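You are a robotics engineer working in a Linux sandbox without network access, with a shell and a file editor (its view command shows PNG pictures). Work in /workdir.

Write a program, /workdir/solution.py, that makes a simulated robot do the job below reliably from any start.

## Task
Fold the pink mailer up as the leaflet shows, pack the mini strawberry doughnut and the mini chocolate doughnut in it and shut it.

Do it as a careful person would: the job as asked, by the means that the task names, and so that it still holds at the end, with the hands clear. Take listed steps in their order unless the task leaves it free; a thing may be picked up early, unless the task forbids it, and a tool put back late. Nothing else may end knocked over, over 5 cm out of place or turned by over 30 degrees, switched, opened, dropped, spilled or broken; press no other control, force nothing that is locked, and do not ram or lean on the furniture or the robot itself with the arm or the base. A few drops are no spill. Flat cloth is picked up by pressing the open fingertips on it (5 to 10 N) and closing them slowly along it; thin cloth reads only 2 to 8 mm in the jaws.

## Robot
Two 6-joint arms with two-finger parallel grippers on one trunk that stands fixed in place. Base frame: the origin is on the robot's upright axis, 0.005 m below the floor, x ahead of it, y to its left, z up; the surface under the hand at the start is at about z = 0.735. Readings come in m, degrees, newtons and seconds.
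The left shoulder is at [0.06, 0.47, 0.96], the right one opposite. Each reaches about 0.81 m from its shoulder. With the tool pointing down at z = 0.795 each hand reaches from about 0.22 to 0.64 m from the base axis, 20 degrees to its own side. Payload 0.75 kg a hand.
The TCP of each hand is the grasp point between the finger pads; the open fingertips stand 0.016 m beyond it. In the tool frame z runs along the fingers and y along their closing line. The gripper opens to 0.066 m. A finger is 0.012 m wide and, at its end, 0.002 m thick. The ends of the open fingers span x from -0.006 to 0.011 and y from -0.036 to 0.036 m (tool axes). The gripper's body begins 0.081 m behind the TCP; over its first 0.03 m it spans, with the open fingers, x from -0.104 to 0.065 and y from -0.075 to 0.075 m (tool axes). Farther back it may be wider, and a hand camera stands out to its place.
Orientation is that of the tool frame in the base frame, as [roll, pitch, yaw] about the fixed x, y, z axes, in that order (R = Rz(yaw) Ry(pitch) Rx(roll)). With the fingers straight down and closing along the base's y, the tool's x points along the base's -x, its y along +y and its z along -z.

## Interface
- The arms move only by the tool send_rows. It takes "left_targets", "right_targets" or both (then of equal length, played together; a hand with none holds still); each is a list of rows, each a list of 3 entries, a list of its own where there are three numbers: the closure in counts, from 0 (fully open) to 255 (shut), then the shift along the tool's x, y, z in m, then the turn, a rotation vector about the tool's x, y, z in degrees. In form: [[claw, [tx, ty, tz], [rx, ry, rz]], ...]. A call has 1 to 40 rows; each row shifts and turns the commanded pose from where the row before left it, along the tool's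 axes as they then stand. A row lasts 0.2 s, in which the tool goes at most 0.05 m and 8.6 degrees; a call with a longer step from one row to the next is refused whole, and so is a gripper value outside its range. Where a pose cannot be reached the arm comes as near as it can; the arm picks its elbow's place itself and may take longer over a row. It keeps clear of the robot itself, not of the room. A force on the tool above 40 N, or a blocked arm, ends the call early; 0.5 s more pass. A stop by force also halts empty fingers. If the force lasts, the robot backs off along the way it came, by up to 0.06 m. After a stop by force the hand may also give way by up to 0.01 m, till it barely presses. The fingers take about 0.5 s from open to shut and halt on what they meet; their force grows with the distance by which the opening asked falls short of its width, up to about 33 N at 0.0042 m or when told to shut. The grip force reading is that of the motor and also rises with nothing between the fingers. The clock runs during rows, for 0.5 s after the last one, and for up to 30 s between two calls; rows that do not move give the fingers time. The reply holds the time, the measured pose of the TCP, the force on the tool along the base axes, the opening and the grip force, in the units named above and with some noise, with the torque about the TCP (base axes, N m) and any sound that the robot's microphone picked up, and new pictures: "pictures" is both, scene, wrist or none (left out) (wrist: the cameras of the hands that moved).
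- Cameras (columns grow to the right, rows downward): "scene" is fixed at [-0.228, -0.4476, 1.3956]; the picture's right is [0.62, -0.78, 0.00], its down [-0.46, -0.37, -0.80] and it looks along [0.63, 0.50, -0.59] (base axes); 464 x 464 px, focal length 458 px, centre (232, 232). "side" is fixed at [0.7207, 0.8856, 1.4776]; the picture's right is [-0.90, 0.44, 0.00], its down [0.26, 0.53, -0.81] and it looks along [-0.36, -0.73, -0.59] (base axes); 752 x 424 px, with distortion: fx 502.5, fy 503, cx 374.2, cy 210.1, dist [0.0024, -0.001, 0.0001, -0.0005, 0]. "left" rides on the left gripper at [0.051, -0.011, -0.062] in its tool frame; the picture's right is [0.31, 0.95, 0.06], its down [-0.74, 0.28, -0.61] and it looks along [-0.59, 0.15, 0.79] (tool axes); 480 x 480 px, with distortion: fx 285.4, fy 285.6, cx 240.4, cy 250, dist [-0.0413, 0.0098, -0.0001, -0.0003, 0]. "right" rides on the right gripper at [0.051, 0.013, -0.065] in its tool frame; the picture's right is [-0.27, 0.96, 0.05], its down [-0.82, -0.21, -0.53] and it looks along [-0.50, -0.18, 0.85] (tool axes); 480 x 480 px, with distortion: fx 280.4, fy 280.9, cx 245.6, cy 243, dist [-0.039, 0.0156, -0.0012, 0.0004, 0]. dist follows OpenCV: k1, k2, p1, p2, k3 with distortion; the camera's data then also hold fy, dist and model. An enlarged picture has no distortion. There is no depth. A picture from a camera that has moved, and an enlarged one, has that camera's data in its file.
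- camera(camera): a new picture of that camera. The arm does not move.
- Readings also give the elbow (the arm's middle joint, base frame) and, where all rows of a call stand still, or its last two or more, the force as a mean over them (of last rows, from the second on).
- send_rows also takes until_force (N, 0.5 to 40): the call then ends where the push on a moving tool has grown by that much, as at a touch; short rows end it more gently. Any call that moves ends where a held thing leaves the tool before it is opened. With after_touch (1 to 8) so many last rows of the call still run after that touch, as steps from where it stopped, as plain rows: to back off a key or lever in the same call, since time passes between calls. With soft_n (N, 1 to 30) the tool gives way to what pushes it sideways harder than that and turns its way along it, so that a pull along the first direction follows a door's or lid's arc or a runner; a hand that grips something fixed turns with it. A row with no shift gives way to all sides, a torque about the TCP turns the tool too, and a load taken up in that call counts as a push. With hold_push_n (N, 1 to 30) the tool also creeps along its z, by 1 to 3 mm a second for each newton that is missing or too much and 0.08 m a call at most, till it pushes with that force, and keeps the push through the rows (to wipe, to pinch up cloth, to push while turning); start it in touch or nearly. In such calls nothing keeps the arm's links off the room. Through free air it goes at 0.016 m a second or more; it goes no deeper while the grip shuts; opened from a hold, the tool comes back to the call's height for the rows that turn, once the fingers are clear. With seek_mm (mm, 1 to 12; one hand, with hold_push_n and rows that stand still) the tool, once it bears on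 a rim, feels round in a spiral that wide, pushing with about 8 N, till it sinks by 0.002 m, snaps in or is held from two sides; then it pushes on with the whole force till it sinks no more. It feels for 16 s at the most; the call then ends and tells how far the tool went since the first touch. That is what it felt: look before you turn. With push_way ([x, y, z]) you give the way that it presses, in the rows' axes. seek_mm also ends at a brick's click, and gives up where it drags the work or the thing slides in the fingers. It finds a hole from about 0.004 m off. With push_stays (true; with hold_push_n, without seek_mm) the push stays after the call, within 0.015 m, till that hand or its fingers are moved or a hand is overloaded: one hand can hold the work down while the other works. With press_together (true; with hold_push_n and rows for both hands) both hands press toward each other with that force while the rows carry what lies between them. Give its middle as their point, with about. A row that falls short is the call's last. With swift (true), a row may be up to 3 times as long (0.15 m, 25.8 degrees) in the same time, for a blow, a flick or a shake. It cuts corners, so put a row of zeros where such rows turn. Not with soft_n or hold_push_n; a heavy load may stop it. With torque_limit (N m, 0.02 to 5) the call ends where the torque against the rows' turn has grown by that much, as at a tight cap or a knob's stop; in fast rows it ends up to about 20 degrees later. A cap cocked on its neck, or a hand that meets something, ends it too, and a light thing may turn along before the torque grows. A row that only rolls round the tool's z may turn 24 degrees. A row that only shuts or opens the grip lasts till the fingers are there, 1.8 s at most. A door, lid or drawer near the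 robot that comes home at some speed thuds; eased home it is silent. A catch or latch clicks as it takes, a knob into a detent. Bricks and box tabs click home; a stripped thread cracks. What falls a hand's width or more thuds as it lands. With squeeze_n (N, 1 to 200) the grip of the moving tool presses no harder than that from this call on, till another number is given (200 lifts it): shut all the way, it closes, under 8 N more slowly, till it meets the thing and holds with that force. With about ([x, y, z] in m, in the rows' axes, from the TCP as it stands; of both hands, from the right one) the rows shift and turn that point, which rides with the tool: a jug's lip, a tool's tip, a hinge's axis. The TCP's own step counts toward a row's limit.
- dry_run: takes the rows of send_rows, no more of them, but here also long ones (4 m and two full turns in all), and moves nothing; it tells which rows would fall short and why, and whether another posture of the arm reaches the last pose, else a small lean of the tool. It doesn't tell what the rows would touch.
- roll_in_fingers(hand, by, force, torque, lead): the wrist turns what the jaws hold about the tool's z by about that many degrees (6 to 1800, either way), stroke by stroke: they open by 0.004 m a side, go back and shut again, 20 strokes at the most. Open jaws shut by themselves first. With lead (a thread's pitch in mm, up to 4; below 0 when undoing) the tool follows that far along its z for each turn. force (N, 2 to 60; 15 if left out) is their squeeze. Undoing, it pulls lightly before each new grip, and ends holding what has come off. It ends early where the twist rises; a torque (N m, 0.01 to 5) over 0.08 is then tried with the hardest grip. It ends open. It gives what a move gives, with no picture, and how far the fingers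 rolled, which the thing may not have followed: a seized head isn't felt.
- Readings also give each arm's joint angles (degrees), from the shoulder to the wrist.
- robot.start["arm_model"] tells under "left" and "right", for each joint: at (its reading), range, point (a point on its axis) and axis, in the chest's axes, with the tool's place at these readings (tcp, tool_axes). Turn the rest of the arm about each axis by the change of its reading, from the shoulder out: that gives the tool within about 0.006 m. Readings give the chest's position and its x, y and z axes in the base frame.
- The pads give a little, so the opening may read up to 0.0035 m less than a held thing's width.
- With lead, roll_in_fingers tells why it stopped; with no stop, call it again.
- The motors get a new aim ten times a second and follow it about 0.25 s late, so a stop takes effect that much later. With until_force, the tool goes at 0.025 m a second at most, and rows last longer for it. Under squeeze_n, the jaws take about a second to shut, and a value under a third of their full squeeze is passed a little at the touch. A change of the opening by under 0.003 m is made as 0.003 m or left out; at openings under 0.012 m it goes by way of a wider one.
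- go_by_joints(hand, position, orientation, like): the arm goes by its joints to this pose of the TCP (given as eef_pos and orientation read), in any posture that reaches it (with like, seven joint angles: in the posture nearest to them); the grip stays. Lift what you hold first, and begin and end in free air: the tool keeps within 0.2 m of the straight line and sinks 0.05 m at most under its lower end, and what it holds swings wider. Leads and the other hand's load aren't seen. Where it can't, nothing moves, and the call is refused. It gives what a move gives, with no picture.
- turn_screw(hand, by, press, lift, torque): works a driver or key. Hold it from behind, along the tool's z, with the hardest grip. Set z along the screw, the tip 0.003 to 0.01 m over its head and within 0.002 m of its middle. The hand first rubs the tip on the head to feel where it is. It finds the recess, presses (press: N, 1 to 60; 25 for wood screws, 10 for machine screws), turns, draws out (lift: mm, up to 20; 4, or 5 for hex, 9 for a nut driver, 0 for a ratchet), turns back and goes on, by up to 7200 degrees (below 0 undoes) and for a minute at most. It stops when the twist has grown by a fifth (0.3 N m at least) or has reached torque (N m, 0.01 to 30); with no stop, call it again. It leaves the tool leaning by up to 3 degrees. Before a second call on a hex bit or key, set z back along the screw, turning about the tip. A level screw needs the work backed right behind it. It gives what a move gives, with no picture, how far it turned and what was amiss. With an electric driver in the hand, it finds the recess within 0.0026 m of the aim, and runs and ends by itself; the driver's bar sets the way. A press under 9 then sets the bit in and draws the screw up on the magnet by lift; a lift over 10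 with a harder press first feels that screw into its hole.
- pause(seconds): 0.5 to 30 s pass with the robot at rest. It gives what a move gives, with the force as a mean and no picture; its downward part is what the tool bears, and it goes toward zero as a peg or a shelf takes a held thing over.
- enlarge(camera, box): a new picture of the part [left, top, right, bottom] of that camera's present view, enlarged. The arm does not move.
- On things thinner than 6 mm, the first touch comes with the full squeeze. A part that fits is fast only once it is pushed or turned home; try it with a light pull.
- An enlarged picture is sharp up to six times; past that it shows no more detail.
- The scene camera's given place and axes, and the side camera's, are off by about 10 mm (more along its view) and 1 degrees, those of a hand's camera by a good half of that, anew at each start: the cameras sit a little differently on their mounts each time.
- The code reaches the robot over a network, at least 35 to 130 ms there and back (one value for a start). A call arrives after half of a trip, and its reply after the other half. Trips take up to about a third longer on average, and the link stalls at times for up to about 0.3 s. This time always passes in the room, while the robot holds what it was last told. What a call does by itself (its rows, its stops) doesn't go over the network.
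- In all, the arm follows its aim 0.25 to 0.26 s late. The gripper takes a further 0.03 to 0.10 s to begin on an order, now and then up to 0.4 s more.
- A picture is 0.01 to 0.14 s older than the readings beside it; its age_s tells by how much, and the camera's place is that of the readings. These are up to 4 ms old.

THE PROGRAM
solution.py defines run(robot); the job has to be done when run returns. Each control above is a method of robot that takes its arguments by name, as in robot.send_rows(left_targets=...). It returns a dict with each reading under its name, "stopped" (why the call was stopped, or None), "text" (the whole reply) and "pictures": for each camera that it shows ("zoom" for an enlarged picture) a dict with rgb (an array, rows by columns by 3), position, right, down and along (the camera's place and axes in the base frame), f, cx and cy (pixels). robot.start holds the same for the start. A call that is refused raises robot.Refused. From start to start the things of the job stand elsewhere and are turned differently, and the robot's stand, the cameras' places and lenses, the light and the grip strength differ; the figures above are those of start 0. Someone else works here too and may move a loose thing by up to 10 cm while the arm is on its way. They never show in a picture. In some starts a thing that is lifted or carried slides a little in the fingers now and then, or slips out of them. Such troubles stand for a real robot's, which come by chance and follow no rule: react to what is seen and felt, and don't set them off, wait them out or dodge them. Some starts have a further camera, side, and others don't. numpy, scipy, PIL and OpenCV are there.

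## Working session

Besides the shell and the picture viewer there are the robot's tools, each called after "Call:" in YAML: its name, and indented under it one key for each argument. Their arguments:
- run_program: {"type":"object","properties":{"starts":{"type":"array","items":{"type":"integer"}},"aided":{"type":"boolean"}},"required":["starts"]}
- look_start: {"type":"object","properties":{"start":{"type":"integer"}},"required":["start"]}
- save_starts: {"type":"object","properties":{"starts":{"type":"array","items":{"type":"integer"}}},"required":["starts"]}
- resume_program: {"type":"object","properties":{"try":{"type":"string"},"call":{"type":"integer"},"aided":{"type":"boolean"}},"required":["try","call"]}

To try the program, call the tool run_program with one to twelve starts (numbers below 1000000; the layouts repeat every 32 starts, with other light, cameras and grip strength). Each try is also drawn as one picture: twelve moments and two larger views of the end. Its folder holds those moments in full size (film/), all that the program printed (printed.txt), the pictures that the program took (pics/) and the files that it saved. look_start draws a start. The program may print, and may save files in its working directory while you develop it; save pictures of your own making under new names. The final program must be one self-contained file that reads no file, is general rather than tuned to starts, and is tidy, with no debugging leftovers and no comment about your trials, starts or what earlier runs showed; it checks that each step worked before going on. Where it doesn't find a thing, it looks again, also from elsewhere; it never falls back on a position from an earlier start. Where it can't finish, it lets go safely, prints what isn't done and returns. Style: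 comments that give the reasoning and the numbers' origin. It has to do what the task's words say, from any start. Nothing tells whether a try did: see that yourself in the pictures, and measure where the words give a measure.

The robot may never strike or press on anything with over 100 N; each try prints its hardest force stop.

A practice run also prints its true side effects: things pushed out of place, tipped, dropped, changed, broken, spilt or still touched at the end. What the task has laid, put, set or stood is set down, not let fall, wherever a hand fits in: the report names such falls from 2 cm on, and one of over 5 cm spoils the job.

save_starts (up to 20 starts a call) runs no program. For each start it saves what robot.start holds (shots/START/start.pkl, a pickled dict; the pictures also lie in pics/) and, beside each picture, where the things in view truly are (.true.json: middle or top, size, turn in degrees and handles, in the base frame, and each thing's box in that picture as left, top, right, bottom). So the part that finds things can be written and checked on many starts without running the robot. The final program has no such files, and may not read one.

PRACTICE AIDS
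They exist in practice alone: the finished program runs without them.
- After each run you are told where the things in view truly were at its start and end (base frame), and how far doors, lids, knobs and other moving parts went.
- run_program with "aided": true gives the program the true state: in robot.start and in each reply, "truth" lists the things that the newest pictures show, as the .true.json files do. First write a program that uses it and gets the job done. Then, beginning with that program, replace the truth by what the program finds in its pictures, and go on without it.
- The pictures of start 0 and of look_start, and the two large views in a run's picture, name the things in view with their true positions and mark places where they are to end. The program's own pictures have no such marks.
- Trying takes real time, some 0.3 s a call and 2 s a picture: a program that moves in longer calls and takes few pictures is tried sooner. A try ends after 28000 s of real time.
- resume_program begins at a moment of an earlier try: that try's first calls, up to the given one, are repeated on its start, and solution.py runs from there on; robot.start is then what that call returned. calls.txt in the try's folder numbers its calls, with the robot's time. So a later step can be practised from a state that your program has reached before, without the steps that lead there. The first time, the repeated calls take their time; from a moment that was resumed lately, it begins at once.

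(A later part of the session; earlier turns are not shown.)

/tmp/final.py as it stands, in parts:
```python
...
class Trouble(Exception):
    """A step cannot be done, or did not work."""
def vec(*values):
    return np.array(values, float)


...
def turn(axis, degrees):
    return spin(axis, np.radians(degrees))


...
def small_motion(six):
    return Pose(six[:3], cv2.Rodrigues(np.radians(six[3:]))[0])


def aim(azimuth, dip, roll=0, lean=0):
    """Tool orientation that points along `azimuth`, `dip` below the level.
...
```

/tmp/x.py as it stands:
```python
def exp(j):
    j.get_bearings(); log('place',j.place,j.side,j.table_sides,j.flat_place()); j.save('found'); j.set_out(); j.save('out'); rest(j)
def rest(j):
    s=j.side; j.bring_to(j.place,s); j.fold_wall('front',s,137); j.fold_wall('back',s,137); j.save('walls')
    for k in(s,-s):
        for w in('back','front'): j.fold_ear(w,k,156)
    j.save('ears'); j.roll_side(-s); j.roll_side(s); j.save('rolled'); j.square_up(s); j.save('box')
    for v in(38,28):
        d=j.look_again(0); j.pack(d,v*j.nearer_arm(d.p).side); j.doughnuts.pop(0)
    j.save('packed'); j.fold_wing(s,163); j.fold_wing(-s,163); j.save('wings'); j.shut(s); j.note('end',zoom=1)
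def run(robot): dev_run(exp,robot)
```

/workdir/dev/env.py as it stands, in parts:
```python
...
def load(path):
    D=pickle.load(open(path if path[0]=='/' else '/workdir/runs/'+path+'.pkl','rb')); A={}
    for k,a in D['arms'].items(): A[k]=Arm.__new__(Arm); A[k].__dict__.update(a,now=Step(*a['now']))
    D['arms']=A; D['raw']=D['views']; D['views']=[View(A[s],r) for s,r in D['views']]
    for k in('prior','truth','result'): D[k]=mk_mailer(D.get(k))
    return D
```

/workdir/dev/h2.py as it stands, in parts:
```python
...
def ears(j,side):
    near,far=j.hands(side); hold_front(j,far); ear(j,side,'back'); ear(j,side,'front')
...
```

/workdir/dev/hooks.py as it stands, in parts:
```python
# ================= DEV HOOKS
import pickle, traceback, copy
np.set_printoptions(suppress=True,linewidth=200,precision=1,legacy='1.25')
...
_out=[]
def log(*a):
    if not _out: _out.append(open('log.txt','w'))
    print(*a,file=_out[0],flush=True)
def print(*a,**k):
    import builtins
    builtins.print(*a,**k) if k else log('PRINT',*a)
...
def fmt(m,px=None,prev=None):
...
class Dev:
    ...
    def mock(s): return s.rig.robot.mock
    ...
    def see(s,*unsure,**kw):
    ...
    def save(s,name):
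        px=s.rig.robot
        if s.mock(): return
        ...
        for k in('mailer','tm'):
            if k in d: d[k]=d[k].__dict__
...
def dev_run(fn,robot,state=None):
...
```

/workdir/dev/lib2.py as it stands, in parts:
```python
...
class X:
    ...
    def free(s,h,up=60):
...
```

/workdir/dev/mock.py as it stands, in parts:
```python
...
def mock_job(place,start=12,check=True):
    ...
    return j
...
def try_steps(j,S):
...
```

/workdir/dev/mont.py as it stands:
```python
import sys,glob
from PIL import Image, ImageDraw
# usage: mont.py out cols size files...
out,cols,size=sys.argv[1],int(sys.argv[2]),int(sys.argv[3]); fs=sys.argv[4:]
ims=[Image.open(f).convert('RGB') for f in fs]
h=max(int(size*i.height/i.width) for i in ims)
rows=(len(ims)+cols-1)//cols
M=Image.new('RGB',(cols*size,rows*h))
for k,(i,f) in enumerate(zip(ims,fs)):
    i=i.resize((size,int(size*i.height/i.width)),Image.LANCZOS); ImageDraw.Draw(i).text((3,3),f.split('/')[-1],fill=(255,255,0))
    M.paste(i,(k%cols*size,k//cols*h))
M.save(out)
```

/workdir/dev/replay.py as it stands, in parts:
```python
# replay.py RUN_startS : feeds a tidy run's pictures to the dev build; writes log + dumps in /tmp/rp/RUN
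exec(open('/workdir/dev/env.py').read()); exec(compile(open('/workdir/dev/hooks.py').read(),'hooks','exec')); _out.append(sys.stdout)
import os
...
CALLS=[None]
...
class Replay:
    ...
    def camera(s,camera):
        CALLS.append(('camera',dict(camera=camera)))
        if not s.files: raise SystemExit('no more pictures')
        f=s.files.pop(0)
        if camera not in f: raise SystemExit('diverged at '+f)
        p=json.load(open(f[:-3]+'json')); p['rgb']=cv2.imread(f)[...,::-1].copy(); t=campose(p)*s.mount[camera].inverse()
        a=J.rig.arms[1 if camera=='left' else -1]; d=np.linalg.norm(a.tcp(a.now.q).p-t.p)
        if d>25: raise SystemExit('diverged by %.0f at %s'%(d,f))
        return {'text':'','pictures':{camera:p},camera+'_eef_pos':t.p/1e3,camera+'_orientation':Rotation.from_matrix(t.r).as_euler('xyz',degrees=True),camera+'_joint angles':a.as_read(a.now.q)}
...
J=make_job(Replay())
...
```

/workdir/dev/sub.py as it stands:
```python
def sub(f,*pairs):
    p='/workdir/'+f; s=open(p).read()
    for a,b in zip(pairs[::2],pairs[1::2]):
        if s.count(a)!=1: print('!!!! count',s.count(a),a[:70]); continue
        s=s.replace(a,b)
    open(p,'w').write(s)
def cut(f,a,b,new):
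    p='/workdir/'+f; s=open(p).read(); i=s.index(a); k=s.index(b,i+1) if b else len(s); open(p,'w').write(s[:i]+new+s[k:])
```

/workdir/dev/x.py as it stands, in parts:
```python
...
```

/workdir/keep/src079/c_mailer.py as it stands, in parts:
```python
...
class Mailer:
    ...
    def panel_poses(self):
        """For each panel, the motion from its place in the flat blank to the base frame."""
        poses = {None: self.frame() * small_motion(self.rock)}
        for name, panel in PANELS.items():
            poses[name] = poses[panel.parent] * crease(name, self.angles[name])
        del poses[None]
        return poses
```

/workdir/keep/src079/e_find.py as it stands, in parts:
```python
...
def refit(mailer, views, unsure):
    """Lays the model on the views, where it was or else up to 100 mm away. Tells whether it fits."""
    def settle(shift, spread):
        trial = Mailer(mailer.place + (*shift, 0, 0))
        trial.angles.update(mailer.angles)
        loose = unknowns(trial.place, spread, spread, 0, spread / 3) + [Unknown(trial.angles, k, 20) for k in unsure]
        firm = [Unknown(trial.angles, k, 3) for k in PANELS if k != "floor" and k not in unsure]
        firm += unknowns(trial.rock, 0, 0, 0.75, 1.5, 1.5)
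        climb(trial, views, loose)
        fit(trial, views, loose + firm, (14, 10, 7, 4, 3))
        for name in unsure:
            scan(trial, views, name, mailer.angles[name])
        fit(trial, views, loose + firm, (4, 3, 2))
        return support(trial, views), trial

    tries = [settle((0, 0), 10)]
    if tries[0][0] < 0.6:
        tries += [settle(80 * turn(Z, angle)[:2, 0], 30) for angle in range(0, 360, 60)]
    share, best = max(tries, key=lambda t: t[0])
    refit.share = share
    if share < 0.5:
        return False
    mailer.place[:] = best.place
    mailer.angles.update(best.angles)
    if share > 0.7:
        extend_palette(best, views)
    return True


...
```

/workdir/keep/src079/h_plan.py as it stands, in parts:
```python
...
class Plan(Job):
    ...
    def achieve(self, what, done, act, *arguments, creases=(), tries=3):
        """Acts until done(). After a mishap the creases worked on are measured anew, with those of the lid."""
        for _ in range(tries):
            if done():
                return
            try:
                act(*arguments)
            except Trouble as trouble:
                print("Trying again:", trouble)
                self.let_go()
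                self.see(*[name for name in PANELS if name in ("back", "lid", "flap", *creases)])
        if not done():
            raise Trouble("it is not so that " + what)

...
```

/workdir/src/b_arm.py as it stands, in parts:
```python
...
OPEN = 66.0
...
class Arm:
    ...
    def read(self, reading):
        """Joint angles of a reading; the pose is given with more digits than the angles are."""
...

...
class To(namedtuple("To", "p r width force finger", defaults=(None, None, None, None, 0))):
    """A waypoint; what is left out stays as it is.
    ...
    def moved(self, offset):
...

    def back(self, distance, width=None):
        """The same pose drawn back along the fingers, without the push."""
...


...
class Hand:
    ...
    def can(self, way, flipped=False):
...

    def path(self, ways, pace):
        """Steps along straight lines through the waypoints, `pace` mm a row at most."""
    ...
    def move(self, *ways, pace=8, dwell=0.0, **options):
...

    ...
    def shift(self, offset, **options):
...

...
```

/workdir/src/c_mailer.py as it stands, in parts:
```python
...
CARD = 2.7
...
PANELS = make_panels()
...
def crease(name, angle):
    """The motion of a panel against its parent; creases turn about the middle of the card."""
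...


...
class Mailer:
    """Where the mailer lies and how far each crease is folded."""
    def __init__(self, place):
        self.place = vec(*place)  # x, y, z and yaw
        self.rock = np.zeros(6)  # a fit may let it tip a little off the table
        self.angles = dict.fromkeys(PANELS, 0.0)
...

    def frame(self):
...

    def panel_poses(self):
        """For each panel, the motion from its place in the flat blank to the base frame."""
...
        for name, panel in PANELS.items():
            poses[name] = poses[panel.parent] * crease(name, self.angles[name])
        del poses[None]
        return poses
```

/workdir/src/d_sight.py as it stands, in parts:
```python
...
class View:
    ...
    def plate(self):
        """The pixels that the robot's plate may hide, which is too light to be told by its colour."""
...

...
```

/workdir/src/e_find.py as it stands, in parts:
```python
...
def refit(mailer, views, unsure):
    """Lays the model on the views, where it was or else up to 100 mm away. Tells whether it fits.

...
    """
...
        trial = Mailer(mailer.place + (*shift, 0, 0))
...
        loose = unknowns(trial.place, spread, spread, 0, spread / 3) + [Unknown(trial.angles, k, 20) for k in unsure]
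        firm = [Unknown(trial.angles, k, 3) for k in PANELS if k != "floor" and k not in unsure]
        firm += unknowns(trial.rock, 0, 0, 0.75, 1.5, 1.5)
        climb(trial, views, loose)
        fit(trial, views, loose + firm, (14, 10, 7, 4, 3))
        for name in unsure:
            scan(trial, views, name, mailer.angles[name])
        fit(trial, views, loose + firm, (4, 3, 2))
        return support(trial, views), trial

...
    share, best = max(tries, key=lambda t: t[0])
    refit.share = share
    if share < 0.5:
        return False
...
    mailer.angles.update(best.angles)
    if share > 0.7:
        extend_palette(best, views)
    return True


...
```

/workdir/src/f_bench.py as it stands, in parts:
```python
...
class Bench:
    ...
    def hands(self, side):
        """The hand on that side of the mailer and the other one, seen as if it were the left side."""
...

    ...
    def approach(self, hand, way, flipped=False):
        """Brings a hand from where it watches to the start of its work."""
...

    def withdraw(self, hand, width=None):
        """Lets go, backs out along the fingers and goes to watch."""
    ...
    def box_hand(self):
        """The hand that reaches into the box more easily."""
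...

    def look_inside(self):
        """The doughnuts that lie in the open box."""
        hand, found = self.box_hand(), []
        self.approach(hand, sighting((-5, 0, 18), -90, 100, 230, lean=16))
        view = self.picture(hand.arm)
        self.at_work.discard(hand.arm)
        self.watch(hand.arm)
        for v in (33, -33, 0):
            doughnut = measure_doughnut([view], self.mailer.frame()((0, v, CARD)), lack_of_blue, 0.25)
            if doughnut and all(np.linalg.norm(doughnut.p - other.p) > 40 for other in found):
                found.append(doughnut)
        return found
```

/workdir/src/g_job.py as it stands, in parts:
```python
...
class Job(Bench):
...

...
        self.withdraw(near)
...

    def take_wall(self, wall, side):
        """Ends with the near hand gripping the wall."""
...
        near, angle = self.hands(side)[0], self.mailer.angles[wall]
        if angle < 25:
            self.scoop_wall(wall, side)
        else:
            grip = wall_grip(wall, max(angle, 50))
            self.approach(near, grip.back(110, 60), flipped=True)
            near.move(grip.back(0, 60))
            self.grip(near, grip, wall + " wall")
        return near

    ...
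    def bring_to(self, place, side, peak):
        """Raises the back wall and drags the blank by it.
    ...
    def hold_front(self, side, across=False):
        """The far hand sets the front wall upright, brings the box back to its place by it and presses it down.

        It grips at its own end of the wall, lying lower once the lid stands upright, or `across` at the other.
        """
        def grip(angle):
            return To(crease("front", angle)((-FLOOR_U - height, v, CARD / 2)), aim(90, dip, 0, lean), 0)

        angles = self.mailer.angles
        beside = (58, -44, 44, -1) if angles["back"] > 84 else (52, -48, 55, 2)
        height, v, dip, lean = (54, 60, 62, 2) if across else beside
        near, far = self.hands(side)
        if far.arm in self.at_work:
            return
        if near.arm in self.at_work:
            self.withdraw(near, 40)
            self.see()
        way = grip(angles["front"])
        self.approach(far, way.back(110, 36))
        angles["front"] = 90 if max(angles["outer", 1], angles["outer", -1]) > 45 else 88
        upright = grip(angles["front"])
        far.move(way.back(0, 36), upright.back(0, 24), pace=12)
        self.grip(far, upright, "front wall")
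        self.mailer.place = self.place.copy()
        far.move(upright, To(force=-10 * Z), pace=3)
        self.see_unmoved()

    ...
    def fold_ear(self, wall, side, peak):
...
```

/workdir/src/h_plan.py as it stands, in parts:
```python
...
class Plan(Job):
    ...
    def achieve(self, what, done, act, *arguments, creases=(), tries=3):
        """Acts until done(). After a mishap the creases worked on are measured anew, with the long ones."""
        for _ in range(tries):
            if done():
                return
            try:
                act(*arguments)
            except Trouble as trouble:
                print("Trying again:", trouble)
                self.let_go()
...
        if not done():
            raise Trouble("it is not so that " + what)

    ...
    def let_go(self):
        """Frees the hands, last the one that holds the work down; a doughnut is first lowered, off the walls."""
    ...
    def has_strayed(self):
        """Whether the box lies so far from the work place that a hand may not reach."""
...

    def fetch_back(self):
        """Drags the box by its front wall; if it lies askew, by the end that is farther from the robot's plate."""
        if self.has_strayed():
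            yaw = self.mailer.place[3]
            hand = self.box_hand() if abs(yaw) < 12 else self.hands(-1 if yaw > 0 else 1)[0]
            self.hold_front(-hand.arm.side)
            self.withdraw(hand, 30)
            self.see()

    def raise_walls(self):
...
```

```bash
cd /workdir && cat > /tmp/e.py <<'EOF'
import sys; sys.path.insert(0,'/workdir/dev')
from sub import sub
sub('src/c_mailer.py','''        self.angles = dict.fromkeys(PANELS, 0.0)
''','''        self.angles = dict.fromkeys(PANELS, 0.0)
        self.toppled = False  # whether it lies on its back wall and lid, with the floor in the air
''','''        poses = {None: self.frame() * small_motion(self.rock)}
''','''        poses = {None: self.frame() * small_motion(self.rock) * crease("back", -self.angles["back"] * self.toppled)}
''')
sub('src/e_find.py','''    """Lays the model on the views, where it was or else up to 100 mm away. Tells whether it fits."""
    def settle(shift, spread):
        trial = Mailer(mailer.place + (*shift, 0, 0))
        trial.angles.update(mailer.angles)
''','''    """Lays the model on the views, where it was or else up to 100 mm away. Tells whether it fits.

    While the back wall leans far out, the blank may also have toppled under the lid's weight.
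    """
    def settle(shift, spread, toppled):
        trial = Mailer(mailer.place + (*shift, 0, 0))
        trial.angles, trial.toppled = dict(mailer.angles), toppled
''','''    tries = [settle((0, 0), 10)]
    if tries[0][0] < 0.6:
        tries += [settle(80 * turn(Z, angle)[:2, 0], 30) for angle in range(0, 360, 60)]
    share, best = max(tries, key=lambda t: t[0])
''','''    stances = (False, True) if 25 < mailer.angles["back"] < 58 else (False,)
    tries = [settle((0, 0), 10, toppled) for toppled in stances]
    if all(share < 0.6 for share, _ in tries):
        tries += [settle(80 * turn(Z, angle)[:2, 0], 30, toppled) for angle in range(0, 360, 60) for toppled in stances]
    share, best = max(tries, key=lambda t: t[0])
''','''    mailer.place[:] = best.place
''','''    mailer.place[:], mailer.toppled = best.place, best.toppled and best.angles["back"] > 8
''')
sub('src/g_job.py','''    def take_wall(self, wall, side):
        """Ends with the near hand gripping the wall."""
''','''    def tip_back(self, side):
        """Rights a toppled blank by pressing a side flap down, beyond the ears."""
        near, angle = self.hands(side)[0], self.mailer.angles["back"]
        arc = [To(crease("back", -a)((0, 205, CARD + 3)), aim(-75, 55, -90), 0) for a in np.linspace(angle + 20, 0, 8)]
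        self.approach(near, arc[0].back(80))
        near.move(*arc, pace=5)
        self.mailer.toppled = False
        self.withdraw(near)
        self.see("back", "front")
        if self.mailer.toppled:
            raise Trouble("the blank does not stay on its floor")

    def take_wall(self, wall, side):
        """Ends with the near hand gripping the wall."""
        if self.mailer.toppled:
            self.tip_back(side)
''')
sub('src/h_plan.py','''After a mishap the creases worked on are measured anew, with those of the lid."""''','''After a mishap the creases worked on are measured anew, with the long ones."""''',
'''if name in ("back", "lid", "flap", *creases)])''','''if name in ("front", "back", "lid", "flap", *creases)])''')
EOF
python3 /tmp/e.py
sed -i "s/^def cp(m): n=Mailer(m.place); n.angles=dict(m.angles); return n/def cp(m): n=Mailer(m.place); n.angles=dict(m.angles); n.toppled=m.toppled; return n/; s/return '(%.1f %.1f %.1f)'%tuple(m.place\[\[0,1,3\]\])+/return 'TOPPLED'*bool(m.toppled)+'(%.1f %.1f %.1f)'%tuple(m.place[[0,1,3]])+/" dev/hooks.py
sed -i "s/m=Mailer(d\['place'\]); m.angles=dict(d\['angles'\]); return m/m=Mailer(d['place']); m.angles=dict(d['angles']); m.toppled=d.get('toppled',False); return m/" dev/env.py
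cat > /tmp/t1.py <<'EOF'
exec(open('/workdir/dev/env.py').read()); exec(open('/workdir/dev/hooks.py').read()); _out.append(sys.stdout)
for n,uns in((371,None),(399,('front','back','lid','flap'))):
    D=load('/tmp/rp/079_start250/see_%04d.pkl'%n); m=D['prior']; t=time.time()
    log(n,refit(m,D['views'][:2],uns or D['unsure']),'%.2f'%refit.share,fmt(m),'%.1fs'%(time.time()-t))
EOF
OMP_NUM_THREADS=1 python3 /tmp/t1.py; cat dev/go dev/x.py dev/mk
```

```text
371 True 0.91 TOPPLED(321.1 45.7 5.4) front=64 back=42 Lfe=2 Lbe=13 Rfe=-2 1.7s
399 True 0.85 (321.6 47.4 4.8) front=64 back=45 lid=-3 Lfe=6 Lbe=18 Rt=2 Ri=2 2.5s
#!/bin/sh
# dev/go "args of chain"
(cat /workdir/dev/x.py; echo "def run(robot): chain(robot,$1)") | /workdir/dev/mk
CHAIN=dict(found='get_bearings',out='set_out',walls='raise_walls',ears='fold_ears',rolls='roll_sides',box='finish_box',packed='pack_doughnuts',wings='fold_lid_edges',end='close')
def which_state(robot):
    import glob; best=[]
    for d in glob.glob('/workdir/runs/0[7-9]*_start*'):
        try: T={int(l.split()[0]):float(l.split()[1]) for l in open(d+'/calls.txt') if l[0].isdigit()}; S=re.findall(r'SAVED (\w+) (\d+)',open(d+'/log.txt').read())
        except OSError: continue
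        best+=[(round(abs(T.get(int(n),-9)-robot.start['t']),1),d.split('/')[-1]+'/'+k) for k,n in S]
    return min(best)[1]
def chain(robot,state=None,until='end'):
    if state=='auto': state=which_state(robot); log('STATE',state)
    def exp(j):
        K=list(CHAIN)
        for k in K[K.index(state.split('/')[1])+1 if state else 0:K.index(until)+1]: getattr(j,CHAIN[k])(); j.save(k)
        j.note('end',zoom=1)
    dev_run(exp,robot,state)
#!/bin/sh
# stdin = experiment; builds solution.py with dev hooks
cd /workdir; cat src/[a-y]_*.py dev/hooks.py - > solution.py; python3 -c "import ast;ast.parse(open('solution.py').read())"
```

```bash
cd /workdir && cat > /tmp/t2.py <<'EOF'
exec(open('/workdir/dev/env.py').read()); exec(open('/workdir/dev/hooks.py').read()); _out.append(sys.stdout)
g=np.random.default_rng(int(sys.argv[1])); F=sorted(glob.glob('/workdir/runs/07[5-8]_*/see_*')); g.shuffle(F); t0=time.time(); n=0
for f in F:
    if time.time()-t0>330: break
    D=load(f)
    if D['at_work'] or len(D['views'])!=2: continue
    m=cp(D['result']); r=D['result']; n+=1
    if r.angles['front']>40: m.angles['front']=g.choice([88,88,137]) if r.angles['outer',1]<45 and r.angles['front ear',1]<45 else 90
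    p=m.angles['front']; ok=refit(m,D['views'],('front','back','lid','flap'))
    da=['%s %.0f>%.0f'%(k,r.angles[k],m.angles[k]) for k in('front','back','lid','flap') if abs(m.angles[k]-r.angles[k])>3]
    if not ok or da or m.toppled: log(f[14:],D['tag'],ok,m.toppled,'%.2f'%refit.share,'prior',p,*da)
log(n,'done')
EOF
cat > /tmp/t3.py <<'EOF'
exec(open('/workdir/dev/mock.py').read())
for y in(-130,-60,0,60,130):
    row=[]
    for x in(255,280,320,360,410,455):
        ok=''
        for yaw in(-15,0,15):
            j=mock_job((x,y,730,yaw),12,check=(x,y,yaw)==(320,0,0)); j.mailer.angles.update(back=47,front=75); j.mailer.toppled=True
            ok+='x' if try_steps(j,[lambda:j.tip_back(1)]) else 'w' if try_steps(j,[lambda:j.bring_to(vec(360,0,730,0),1,101)]) else '.'
        row.append(ok)
    log(y,*row)
EOF
export OMP_NUM_THREADS=1; (python3 /tmp/t2.py 1 > /tmp/q1 2>&1 & python3 /tmp/t3.py > /tmp/q2 2>&1; wait); cat /tmp/q1 /tmp/q2 | cut -c1-160
```

```text
078_start195/see_0163.pkl achieve True False 0.90 prior -0.3729754737460054 front -0>72
075_start130/see_0530.pkl pack True False 0.82 prior 90 front 91>98
075_start142/see_0519.pkl roll_side True False 0.91 prior 90 front 87>96
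078_start196/see_0660.pkl shut_lid True False 0.93 prior 90 lid 88>92
078_start201/see_0149.pkl slide True False 0.91 prior -0.6321678680242344 front -1>26
078_start195/see_0564.pkl seat_tabs True False 0.89 prior 90 front 92>88
078_start196/see_0456.pkl square_up True False 0.91 prior 90 front 91>96
076_start173/see_0145.pkl slide_to True False 0.87 prior -0.5676886382349722 front -1>42
078_start201/see_0120.pkl set_out True False 0.89 prior -0.33447453213415307 front -0>27
075_start131/see_0451.pkl roll_side True False 0.85 prior 90 front 89>92
076_start185/see_0507.pkl square_up True False 0.85 prior 90 front 93>89
075_start98/see_0624.pkl tuck True False 0.85 prior 90 front 89>93
078_start201/see_0528.pkl pack True False 0.81 prior 90 front 92>95
078_start169/see_0675.pkl shut_lid True False 0.82 prior 90 front 89>93
075_start138/see_0506.pkl seat_tabs True False 0.85 prior 90 front 91>96
076_start174/see_0151.pkl slide_to True False 0.91 prior -8.378364215259825 front -8>48
076_start182/see_0164.pkl slide_to True False 0.85 prior -0.20958527746078515 front -0>44
075_start130/see_0172.pkl slide_to True False 0.88 prior -1.2974928341378813 front -1>64
078_start169/see_0646.pkl tuck True False 0.83 prior 90 front 88>93
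075_start130/see_0602.pkl hold_front True False 0.83 prior 90 front 92>98
075_start142/see_0271.pkl set_out True False 0.90 prior -8.707867943103965 front -9>57
075_start129/see_0254.pkl set_out True False 0.87 prior -1.2252774649878333 front -1>47
075_start142/see_0128.pkl slide True False 0.91 prior -2.0903172263637737 front -2>30
075_start129/see_0611.pkl pack True False 0.89 prior 90 front 93>90
076_start182/see_0524.pkl pack True False 0.88 prior 90 front 93>89
075_start131/see_0482.pkl square_up True False 0.78 prior 90 front 89>93
075_start156/see_0786.pkl shut_lid True False 0.89 prior 90 front 94>88
112 done
-130 w.x w.x w.x wwx ww. www
-60 ..x ..x w.x w.. ww. ww.
0 ..x ..x ... w.. w.. ww.
60 ..x ..x ... w.. w.. ww.
130 ..x ..x w.. w.. w.. ww.
```

```bash
cd /workdir && cat > /tmp/e.py <<'EOF'
import sys; sys.path.insert(0,'/workdir/dev')
from sub import sub
sub('src/h_plan.py','''are measured anew, with the long ones."""''','''are measured anew, with the loose ones."""''',
'''                self.see(*[name for name in PANELS if name in ("front", "back", "lid", "flap", *creases)])
''','''                self.see(*[name for name in PANELS if name in (*self.mailer.loose_creases(), *creases)])
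''')
sub('src/c_mailer.py','''    def panel_poses(self):''','''    def sides_are_up(self):
        return max(self.angles["outer", 1], self.angles["outer", -1]) > 45

    def loose_creases(self):
        """Those that a knock bends easily: the lid's, and the front wall's while it stands free."""
        return ["back", "lid", "flap"] + (["front"] if self.angles["front"] > 25 and not self.sides_are_up() else [])

    def panel_poses(self):''')
sub('src/g_job.py','''90 if max(angles["outer", 1], angles["outer", -1]) > 45 else 88''','''90 if self.mailer.sides_are_up() else 88''')
EOF
python3 /tmp/e.py; cat > /tmp/t3.py <<'EOF'
exec(open('/workdir/dev/mock.py').read())
for p in((360,0,730,-15),(410,0,730,0),(455,0,730,0),(280,0,730,15)):
    j=mock_job(p,12,check=False); j.mailer.angles.update(back=47,front=75); j.mailer.toppled=True
    log(p,[b[-130:] for b in try_steps(j,[lambda:j.tip_back(1),lambda:j.bring_to(vec(360,0,730,0),1,101)])])
EOF
OMP_NUM_THREADS=1 python3 /tmp/t3.py
```

```text
(360, 0, 730, -15) ['approach:88<take_wall:158<bring_to:173 the left hand cannot reach [519. 140. 815.] (joints [ -16.   77.   28.  115. -101. -113.])']
(410, 0, 730, 0) []
(455, 0, 730, 0) ['approach:88<take_wall:158<bring_to:173 the left hand cannot reach [573. 176. 815.] (joints [ -10.   73.   36.  113.  -91. -113.])']
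(280, 0, 730, 15) ['tip_back:142 the left hand has no room at [250. 221. 801.]', 'tip_back:142<take_wall:152<bring_to:173 the left hand has no room at [250. 221. 801.]']
```

```bash
cd /workdir && python3 - <<'EOF'
s=open('dev/replay.py').read()
s=s.replace("        CALLS.append(('camera',dict(camera=camera)))\n","        if len(CALLS)==int((sys.argv+[0])[2])+1: J.save(R+'/at'); raise SystemExit\n        CALLS.append(('camera',dict(camera=camera)))\n")
open('dev/replay.py','w').write(s)
EOF
OMP_NUM_THREADS=1 timeout 500 python3 dev/replay.py 079_start250 357 2>&1 | tail -2
(cat dev/x.py; cat <<'EOF'
def exp(j):
    j.see('front')
    for k in list(CHAIN)[2:]: getattr(j,CHAIN[k])(); j.save(k)
def run(robot): dev_run(exp,robot,'079_start250/at')
EOF
) | dev/mk
```

```text
 down#350 e[0. 0. 0.] w50.0
SAVED /workdir/runs/079_start250/at 357
```

Call:
resume_program:
  try: "079_start250"
  call: 357

```text
start 250: the program ran to its end; ended at 1635 s after 434 calls; force stops 0; side effects: none; picture: runs/082_start250/film.png
truly, at the start (base frame, m): pink mailer middle [0.337, 0.201, 0.738], turned -95.0 degrees; mini strawberry doughnut middle [0.464, 0.394, 0.751], turned -157.0 degrees; pink mailer inside top [0.341, 0.201, 0.74], turned -95.0 degrees; mini chocolate doughnut middle [0.488, -0.086, 0.751], turned -34.0 degrees; pink mailer left wall top middle [0.351, 0.368, 0.738], turned to -0.0 degrees (shut 90.0, open 0.0); pink mailer left inner wall middle [0.354, 0.406, 0.738], turned to -0.0 degrees (shut 90.0, open 0.0); pink mailer left outer wall middle [0.348, 0.33, 0.738], turned to -0.0 degrees (shut 90.0, open 0.0); pink mailer left back ear middle [0.427, 0.305, 0.738], turned to 0.0 degrees (shut 90.0, open 0.0); pink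 mailer left lid wing middle [0.509, 0.295, 0.738], turned to 0.0 degrees (shut 90.0, open 0.0); pink mailer left front ear middle [0.265, 0.318, 0.738], turned to -0.0 degrees (shut 90.0, open 0.0); pink mailer back wall middle [0.42, 0.194, 0.738], turned to -0.0 degrees (shut 90.0, open 0.0); pink mailer lid middle [0.501, 0.188, 0.738], turned to -0.0 degrees (shut 90.0, open 0.0); pink mailer right inner wall middle [0.321, -0.004, 0.738], turned to -0.0 degrees (shut 90.0, open 0.0); pink mailer front wall middle [0.255, 0.208, 0.738], turned to -0.0 degrees (shut 90.0, open 0.0); pink mailer right wall top middle [0.324, 0.034, 0.738], turned to -0.0 degrees (shut 90.0, open 0.0); pink mailer right outer wall middle [0.327, 0.072, 0.738], turned to -0.0 degrees (shut 90.0, open 0.0)
truly, at the end (base frame, m): pink mailer middle [0.355, 0.028, 0.738], turned -92.0 degrees; mini strawberry doughnut middle [0.359, 0.069, 0.754], turned -180.0 degrees; pink mailer inside top [0.359, 0.028, 0.74], turned -92.0 degrees; mini chocolate doughnut middle [0.35, -0.011, 0.754], turned -96.0 degrees; pink mailer right wall top middle [0.352, -0.062, 0.809], turned to 94.8 degrees (shut 90.0, open 0.0); pink mailer left wall top middle [0.357, 0.118, 0.809], turned to 94.6 degrees (shut 90.0, open 0.0); pink mailer right outer wall middle [0.352, -0.066, 0.774], turned to 89.6 degrees (shut 90.0, open 0.0); pink mailer right lid wing middle [0.355, -0.049, 0.782], turned to 101.1 degrees (shut 90.0, open 0.0); pink mailer right inner wall middle [0.352, -0.058, 0.774], turned to 84.6 degrees (shut 90.0, open 0.0); pink mailer left outer wall middle [0.357, 0.121, 0.774], turned to 89.6 degrees (shut 90.0, open 0.0); pink mailer right front ear middle [0.325, -0.061, 0.772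], turned to 89.4 degrees (shut 90.0, open 0.0); pink mailer right back ear middle [0.378, -0.063, 0.772], turned to 89.4 degrees (shut 90.0, open 0.0); pink mailer left lid wing middle [0.36, 0.105, 0.782], turned to 100.8 degrees (shut 90.0, open 0.0); pink mailer left front ear middle [0.33, 0.119, 0.772], turned to 89.4 degrees (shut 90.0, open 0.0); pink mailer left inner wall middle [0.357, 0.114, 0.774], turned to 84.8 degrees (shut 90.0, open 0.0); pink mailer left back ear middle [0.383, 0.117, 0.772], turned to 89.4 degrees (shut 90.0, open 0.0)
truly, parts that move: pink mailer left wall top turns from 90 (shut) to 0 (open) degrees: -0 at the start, -0 to 99.8 on the way, 94.6 at the end; pink mailer left inner wall turns from 90 (shut) to 0 (open) degrees: -0 at the start, -0 to 99.8 on the way, 84.8 at the end; pink mailer left outer wall turns from 90 (shut) to 0 (open) degrees: -0 at the start, -0 to 90.4 on the way, 89.6 at the end; pink mailer left back ear turns from 90 (shut) to 0 (open) degrees: 0 at the start, -2.8 to 153.2 on the way, 89.4 at the end; pink mailer left lid wing turns from 90 (shut) to 0 (open) degrees: 0 at the start, -15.4 to 171.5 on the way, 100.8 at the end; pink mailer left front ear turns from 90 (shut) to 0 (open) degrees: -0 at the start, -0.1 to 158.2 on the way, 89.4 at the end; pink mailer back wall turns from 90 (shut) to 0 (open) degrees: -0 at the start, -0 to 136.8 on the way, 91.1 at the end; pink mailer lid turns from 90 (shut) to 0 (open) degrees: -0 at the start, -3 to 91.5 on the way, 91.5 at the end
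```

```bash
cd /workdir && grep -v '^ ' runs/082_start250/log.txt | cut -c1-130 | head -12; tail -3 runs/082_start250/log.txt | cut -c1-130; dev/final; mkdir -p keep/src083 && cp src/*.py keep/src083/ && cp solution.py keep/final083.py; cat > /tmp/dry.py <<'EOF'
import ast,sys
src=open('/workdir/solution.py').read(); t=ast.parse(src)
names=[n.id for n in ast.walk(t) if isinstance(n,ast.Name) and isinstance(n.ctx,ast.Load)]+[n.attr for n in ast.walk(t) if isinstance(n,ast.Attribute) and isinstance(n.ctx,ast.Load)]
defs=[n.name for n in ast.walk(t) if isinstance(n,(ast.FunctionDef,ast.ClassDef))]+[a.asname or a.name for n in ast.walk(t) if isinstance(n,(ast.Import,ast.ImportFrom)) for a in n.names]+[n.id for n in ast.walk(t) if isinstance(n,ast.Name) and isinstance(n.ctx,ast.Store)]+[n.attr for n in ast.walk(t) if isinstance(n,ast.Attribute) and isinstance(n.ctx,ast.Store)]
print('unused',sorted(set(defs)-set(names)))
for f in ast.walk(t):
    if isinstance(f,ast.FunctionDef):
        L={n.id for n in ast.walk(f) if isinstance(n,ast.Name) and isinstance(n.ctx,ast.Load)}; S={n.id for n in ast.walk(f) if isinstance(n,ast.Name) and isinstance(n.ctx,ast.Store)}|{a.arg for a in f.args.args}
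        if S-L-{'_','self'}: print(f.name,S-L-{'_','self'})
EOF
python3 /tmp/dry.py
```

```text
exp#359 0.82 (359.6 32.8 1.0) front=76 back=51 lid=-3 flap=-1 Lfe=5 Lw=1 Lo=2 Rfe=-1 Rbe=1 Ro=-2 Rt=2 Ri=2
fold_wall#377 0.86 (362.6 33.8 0.8) back=72 flap=2 Lbe=10 Lo=-0 Rfe=-3 Ro=-4 Rt=4 Ri=4
SAVED walls 377
hold_front#383 0.83 (354.5 26.1 0.7) front=87 back=69
fold_ear#399 0.84 (354.6 24.7 0.7) back=64 Lbe=88 Ro=-1 Rt=1 Ri=1
fold_ear#415 0.87 (355.3 24.1 0.1) Lfe=93 Lo=3
hold_front#422 0.89 (354.8 25.0 0.5) front=79 Lo=1 Rfe=-1 Ro=-1 Rt=2 Ri=1
hold_front#428 0.83 (352.3 31.7 -0.2) front=86 Lbe=87
fold_ear#444 0.83 (352.3 32.5 -0.0) back=61 Lbe=85 Rbe=89
fold_ear#460 0.83 (353.3 33.6 1.6) lid=1 Rfe=95
SAVED ears 460
roll_side#488 0.87 (356.6 34.2 0.9) front=89 back=62 lid=-1 flap=2 Lfe=93 Lbe=89 Ro=90 Rt=82 Ri=89
 lead#783 e[-2.  1. -3.] w65.3
shut_lid#791 0.88 (355.3 28.5 -1.8) lid=94 flap=89 Lt=70
SAVED end 791
unused ['_', '__call__', '__mul__', 'least_squares']
warmth {'green'}
lack_of_blue {'red'}
paleness {'green'}
step {'seated'}
```

```bash
cd /workdir
sed -i '/^from scipy.optimize import least_squares/d' src/a_geom.py; sed -i 's/^import pickle, traceback, copy/import pickle, traceback, copy\nfrom scipy.optimize import least_squares/' dev/hooks.py
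(cat dev/x.py; cat <<'EOF'
def exp(j):
    j.see('front'); near=j.hands(j.side)[0]
    arc=[To(crease('back',a)((150,70,CARD+3)),aim(-70,50,-90),0) for a in np.linspace(62,6,10)]
    j.approach(near,arc[0].back(80)); near.move(*arc,pace=5); j.withdraw(near)
    j.see('front'); j.raise_walls(); j.fold_ear('back',j.side,156); j.let_go()
def run(robot): dev_run(exp,robot,'079_start250/at')
EOF
) | dev/mk
```

```text
(no output)
```

Call:
resume_program:
  try: "079_start250"
  call: 357

```text
start 250: the program ran to its end; ended at 896 s after 112 calls; force stops 0; side effects: none; picture: runs/083_start250/film.png
truly, at the start (base frame, m): pink mailer middle [0.337, 0.201, 0.738], turned -95.0 degrees; mini strawberry doughnut middle [0.464, 0.394, 0.751], turned -157.0 degrees; pink mailer inside top [0.341, 0.201, 0.74], turned -95.0 degrees; mini chocolate doughnut middle [0.488, -0.086, 0.751], turned -34.0 degrees; pink mailer left wall top middle [0.351, 0.368, 0.738], turned to -0.0 degrees (shut 90.0, open 0.0); pink mailer left inner wall middle [0.354, 0.406, 0.738], turned to -0.0 degrees (shut 90.0, open 0.0); pink mailer left outer wall middle [0.348, 0.33, 0.738], turned to -0.0 degrees (shut 90.0, open 0.0); pink mailer left back ear middle [0.427, 0.305, 0.738], turned to 0.0 degrees (shut 90.0, open 0.0); pink mailer left lid wing middle [0.509, 0.295, 0.738], turned to 0.0 degrees (shut 90.0, open 0.0); pink mailer left front ear middle [0.265, 0.318, 0.738], turned to -0.0 degrees (shut 90.0, open 0.0); pink mailer back wall middle [0.42, 0.194, 0.738], turned to -0.0 degrees (shut 90.0, open 0.0); pink mailer lid middle [0.501, 0.188, 0.738], turned to -0.0 degrees (shut 90.0, open 0.0); pink mailer right inner wall middle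 [0.321, -0.004, 0.738], turned to -0.0 degrees (shut 90.0, open 0.0); pink mailer front wall middle [0.255, 0.208, 0.738], turned to -0.0 degrees (shut 90.0, open 0.0); pink mailer right wall top middle [0.324, 0.034, 0.738], turned to -0.0 degrees (shut 90.0, open 0.0); pink mailer right outer wall middle [0.327, 0.072, 0.738], turned to -0.0 degrees (shut 90.0, open 0.0)
truly, at the end (base frame, m): pink mailer middle [0.345, 0.009, 0.773], turned -69.0 degrees; mini strawberry doughnut middle [0.464, 0.394, 0.751], turned -157.0 degrees; pink mailer inside top [0.348, 0.011, 0.771], turned -69.0 degrees; mini chocolate doughnut middle [0.521, -0.152, 0.751], turned -34.0 degrees; pink mailer left front ear middle [0.296, 0.109, 0.833], turned to 9.8 degrees (shut 90.0, open 0.0); pink mailer right front ear middle [0.372, -0.099, 0.835], turned to -0.9 degrees (shut 90.0, open 0.0); pink mailer left inner wall middle [0.27, 0.201, 0.772], turned to -1.6 degrees (shut 90.0, open 0.0); pink mailer left wall top middle [0.285, 0.166, 0.773], turned to -1.6 degrees (shut 90.0, open 0.0); pink mailer left outer wall middle [0.299, 0.13, 0.773], turned to -0.0 degrees (shut 90.0, open 0.0); pink mailer right inner wall middle [0.419, -0.183, 0.773], turned to 0.0 degrees (shut 90.0, open 0.0); pink mailer right wall top middle [0.405, -0.147, 0.773], turned to -0.0 degrees (shut 90.0, open 0.0); pink mailer right outer wall middle [0.391, -0.111, 0.773], turned to 0.0 degrees (shut 90.0, open 0.0); pink mailer left back ear middle [0.368, 0.136, 0.744], turned to 14.6 degrees (shut 90.0, open 0.0); pink mailer front wall middle [0.333, 0.005, 0.836], turned to 78.9 degrees (shut 90.0, open 0.0); pink mailer left lid wing middle [0.445, 0.163, 0.738], turned to 0.1 degrees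 (shut 90.0, open 0.0); pink mailer right back ear middle [0.447, -0.07, 0.738], turned to 0.0 degrees (shut 90.0, open 0.0)
truly, parts that move: pink mailer left wall top turns from 90 (shut) to 0 (open) degrees: -0 at the start, -2.1 to 1.2 on the way, -1.6 at the end; pink mailer left inner wall turns from 90 (shut) to 0 (open) degrees: -0 at the start, -1.9 to 0.1 on the way, -1.6 at the end; pink mailer left outer wall turns from 90 (shut) to 0 (open) degrees: -0 at the start, -0 to 0.3 on the way, -0 at the end; pink mailer left back ear turns from 90 (shut) to 0 (open) degrees: 0 at the start, 0 to 14.6 on the way, 14.6 at the end; pink mailer left lid wing turns from 90 (shut) to 0 (open) degrees: 0 at the start, 0 to 0.1 on the way, 0.1 at the end; pink mailer left front ear turns from 90 (shut) to 0 (open) degrees: -0 at the start, -0 to 9.8 on the way, 9.8 at the end; pink mailer back wall turns from 90 (shut) to 0 (open) degrees: -0 at the start, -0 to 47.8 on the way, 45.9 at the end; pink mailer lid turns from 90 (shut) to 0 (open) degrees: -0 at the start, -0.2 to 0.5 on the way, 0.5 at the end
```

```bash
cd /workdir && cut -c1-150 runs/083_start250/log.txt; python3 dev/mont.py pics/m.png 4 380 runs/083_start250/film/*.png
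```

```text
exp#359 0.82 (359.6 32.8 1.0) front=75 back=52 lid=-4 flap=-0 Lfe=5 Lbe=6 Lw=1 Lo=2 Rbe=1 Ro=-3 Rt=3 Ri=3
exp#370 0.96 TOPPLED(359.4 32.6 1.4) front=79 back=48 lid=-0 Lfe=9 Lbe=12 Lw=-0 Ro=-0 Rt=0 Ri=1
tip_back#380 0.94 TOPPLED(343.9 18.5 11.7) back=46 Lbe=14 Lt=-2
PRINT Trying again: the blank does not stay on its floor
achieve#386 0.93 TOPPLED(343.6 18.7 11.7) 
tip_back#396 0.96 TOPPLED(331.9 3.9 20.9) 
PRINT Trying again: the blank does not stay on its floor
achieve#402 0.90 TOPPLED(332.0 3.9 20.9) 
PRINT Trying again: the left hand cannot reach [276. 202. 776.] (joints [ -48.   13.  149. -171.   17.   86.])
achieve#411 0.90 TOPPLED(332.0 3.9 20.9) 
PRINT Trying again: the left hand cannot reach [276. 202. 776.] (joints [ -48.   13.  149. -171.   17.   86.])
achieve#420 0.90 TOPPLED(332.0 3.9 20.9) 
PRINT Trying again: the left hand cannot reach [276. 202. 776.] (joints [ -48.   13.  149. -171.   17.   86.])
achieve#429 0.91 TOPPLED(331.9 3.8 20.9) 
PRINT Trying again: it is not so that the blank is at the work place
achieve#431 0.92 TOPPLED(331.9 3.9 20.9) 
PRINT Trying again: the left hand cannot reach [276. 202. 776.] (joints [ -48.   13.  149. -171.   17.   86.])
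achieve#440 0.88 TOPPLED(332.1 4.1 20.9) 
PRINT Trying again: the left hand cannot reach [276. 202. 776.] (joints [ -48.   13.  149. -171.   17.   86.])
achieve#449 0.92 TOPPLED(332.0 3.9 20.9) 
PRINT Trying again: the left hand cannot reach [276. 202. 776.] (joints [ -48.   13.  149. -171.   17.   86.])
achieve#458 0.93 TOPPLED(332.1 3.8 20.8) 
PRINT Trying again: the left hand cannot reach [276. 202. 776.] (joints [ -48.   13.  149. -170.   17.   86.])
achieve#467 0.90 TOPPLED(332.0 4.0 20.9) 
PRINT Trying again: it is not so that the blank is at the work place
achieve#469 0.89 TOPPLED(332.0 3.9 20.9) 
achieve:1919 < fold:1922 < raise_walls:2068 < exp:2373 Trouble('it is not so that the crease back is folded')
```

View /workdir/pics/m.png

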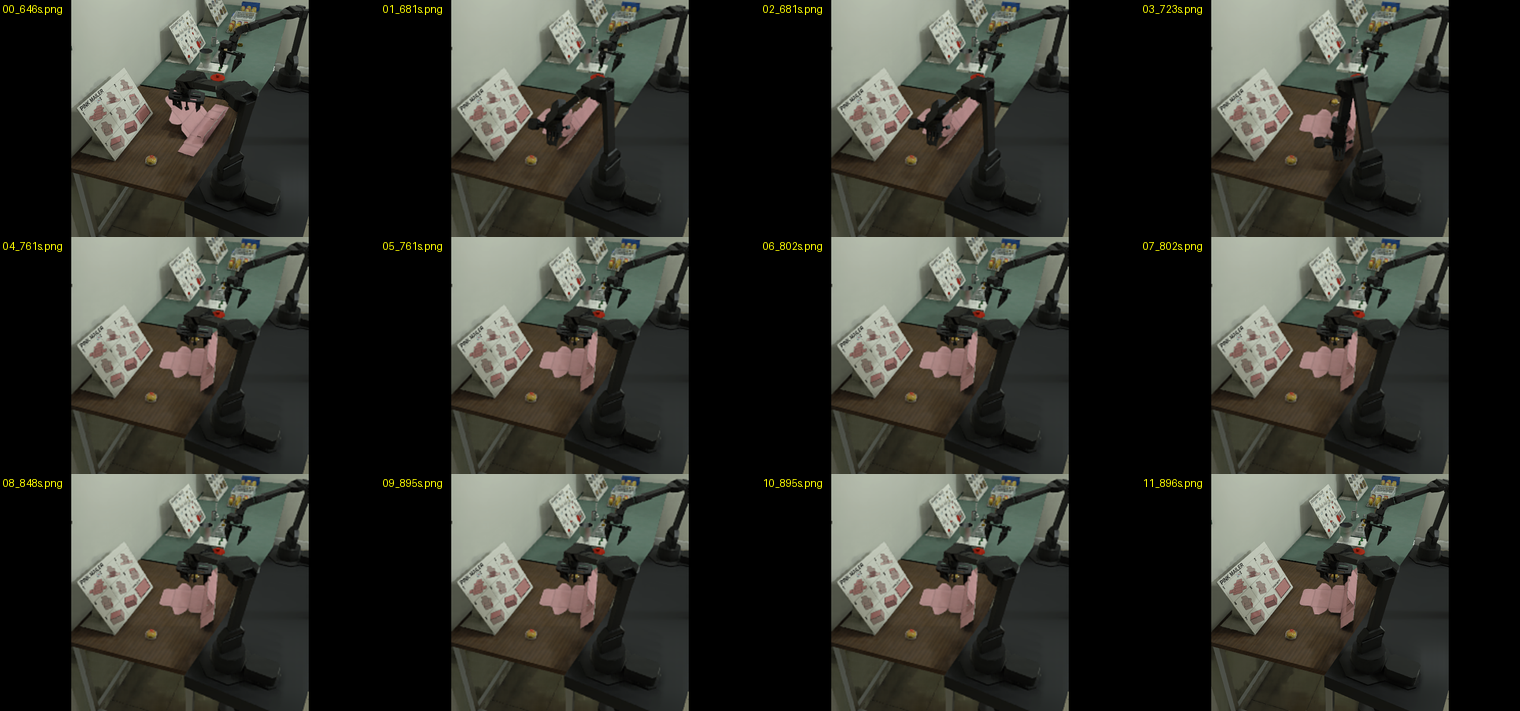

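```bash
cd /workdir && cat > /tmp/t3.py <<'EOF'
exec(open('/workdir/dev/mock.py').read())
j=mock_job((360,0,730,0),12,check=False); h=j.hands(1)[0]
for roll,az in((-90,-90),(90,-90),(-90,-105)):
  log(roll,az,'lower finger',-np.sign(aim(az,28,roll)[2,1]))
  for y in(-130,-60,0,60,130):
    row=[]
    for x in(255,280,300,320,360,410,455):
        ok=''
        for yaw in(-15,-5,5,15):
            j.mailer.place=vec(x,y,730,yaw)
            arc=[To(crease('back',-a)((-44,195,CARD))+3*Z,aim(az,28,roll),OPEN,finger=-np.sign(roll)) for a in(47,25,0)]
            ok+='.' if all(h.can(w,True) for w in arc+[arc[0].moved(40*Z)]) else 'x'
        row.append(ok)
    log('%5d'%y,*row)
EOF
OMP_NUM_THREADS=1 python3 /tmp/t3.py
```

```text
-90 -90 lower finger 1.0
 -130 .xxx ..xx ..xx ...x ...x .... ....
  -60 .xxx ..xx ..xx ...x ...x .... ....
    0 .xxx ..xx ..xx ...x ...x .... ....
   60 .xxx ..xx ..xx ...x ...x .... ....
  130 .xxx ..xx ..xx ...x ...x .... ....
90 -90 lower finger -1.0
 -130 xxxx .xxx .xxx ..xx ..xx ...x ....
  -60 xxxx .xxx .xxx ..xx ..xx ...x ....
    0 xxxx .xxx .xxx ..xx ..xx ...x ....
   60 xxxx .xxx .xxx ..xx ..xx ...x ....
  130 xxxx .xxx .xxx ..xx ..xx ...x ....
-90 -105 lower finger 1.0
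 -130 ..xx ..xx ...x ...x .... .... ....
  -60 ..xx ..xx ...x ...x .... .... ....
    0 ..xx ..xx ...x ...x .... .... ....
   60 ..xx ..xx ...x ...x .... .... ....
  130 ..xx ..xx ...x ...x .... .... x...
```

```bash
cd /workdir && cat > /tmp/e.py <<'EOF'
import sys; sys.path.insert(0,'/workdir/dev')
from sub import sub
sub('src/g_job.py','''    def tip_back(self, side):
        """Rights a toppled blank by pressing a side flap down, beyond the ears."""
        near, angle = self.hands(side)[0], self.mailer.angles["back"]
        arc = [To(crease("back", -a)((0, 205, CARD + 3)), aim(-75, 55, -90), 0) for a in np.linspace(angle + 20, 0, 8)]
        self.approach(near, arc[0].back(80))
        near.move(*arc, pace=5)
        self.mailer.toppled = False
        self.withdraw(near)
''','''    def tip_back(self):
        """Rights a toppled blank by pressing on a side flap's upper edge; pushed on its face, it would slide away."""
        hand = self.roomy_hand()
        arc = [To(crease("back", -angle)((-44, 195, CARD)) + 2 * Z, aim(-105, 28, -90), OPEN, finger=1)
               for angle in np.linspace(self.mailer.angles["back"], 0, 8)]
        self.approach(hand, arc[0].moved(40 * Z), flipped=True)
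        hand.move(*arc, pace=4)
        self.mailer.toppled = False
        hand.shift(20 * Z)
        self.withdraw(hand)
''','''self.tip_back(side)''','''self.tip_back()''')
sub('src/f_bench.py','''    def look_inside(self):''','''    def roomy_hand(self):
        """The hand at that end of the mailer which is farther from the robot's plate."""
        return self.hands(-1 if self.mailer.place[3] > 0 else 1)[0]

    def look_inside(self):''')
sub('src/h_plan.py','''        """Drags the box by its front wall; if it lies askew, by the end that is farther from the robot's plate."""
        if self.has_strayed():
            yaw = self.mailer.place[3]
            hand = self.box_hand() if abs(yaw) < 12 else self.hands(-1 if yaw > 0 else 1)[0]
''','''        """Drags the box back to the work place by its front wall."""
        if self.has_strayed():
            hand = self.box_hand() if abs(self.mailer.place[3]) < 12 else self.roomy_hand()
''')
EOF
python3 /tmp/e.py
(cat dev/x.py; cat <<'EOF'
def topple(j):
    near=j.hands(j.side)[0]
    arc=[To(crease('back',a)((150,70,CARD+3)),aim(-70,50,-90),0) for a in np.linspace(62,6,10)]
    j.approach(near,arc[0].back(80)); near.move(*arc,pace=5); j.withdraw(near); j.see('front')
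def exp(j):
    j.see('front'); topple(j); j.roomy_hand=lambda:j.hands(1)[0]; j.tip_back(); del j.roomy_hand
    topple(j); j.raise_walls(); j.fold_ear('back',j.side,156); j.let_go()
def run(robot): dev_run(exp,robot,'079_start250/at')
EOF
) | dev/mk
```

```text
(no output)
```

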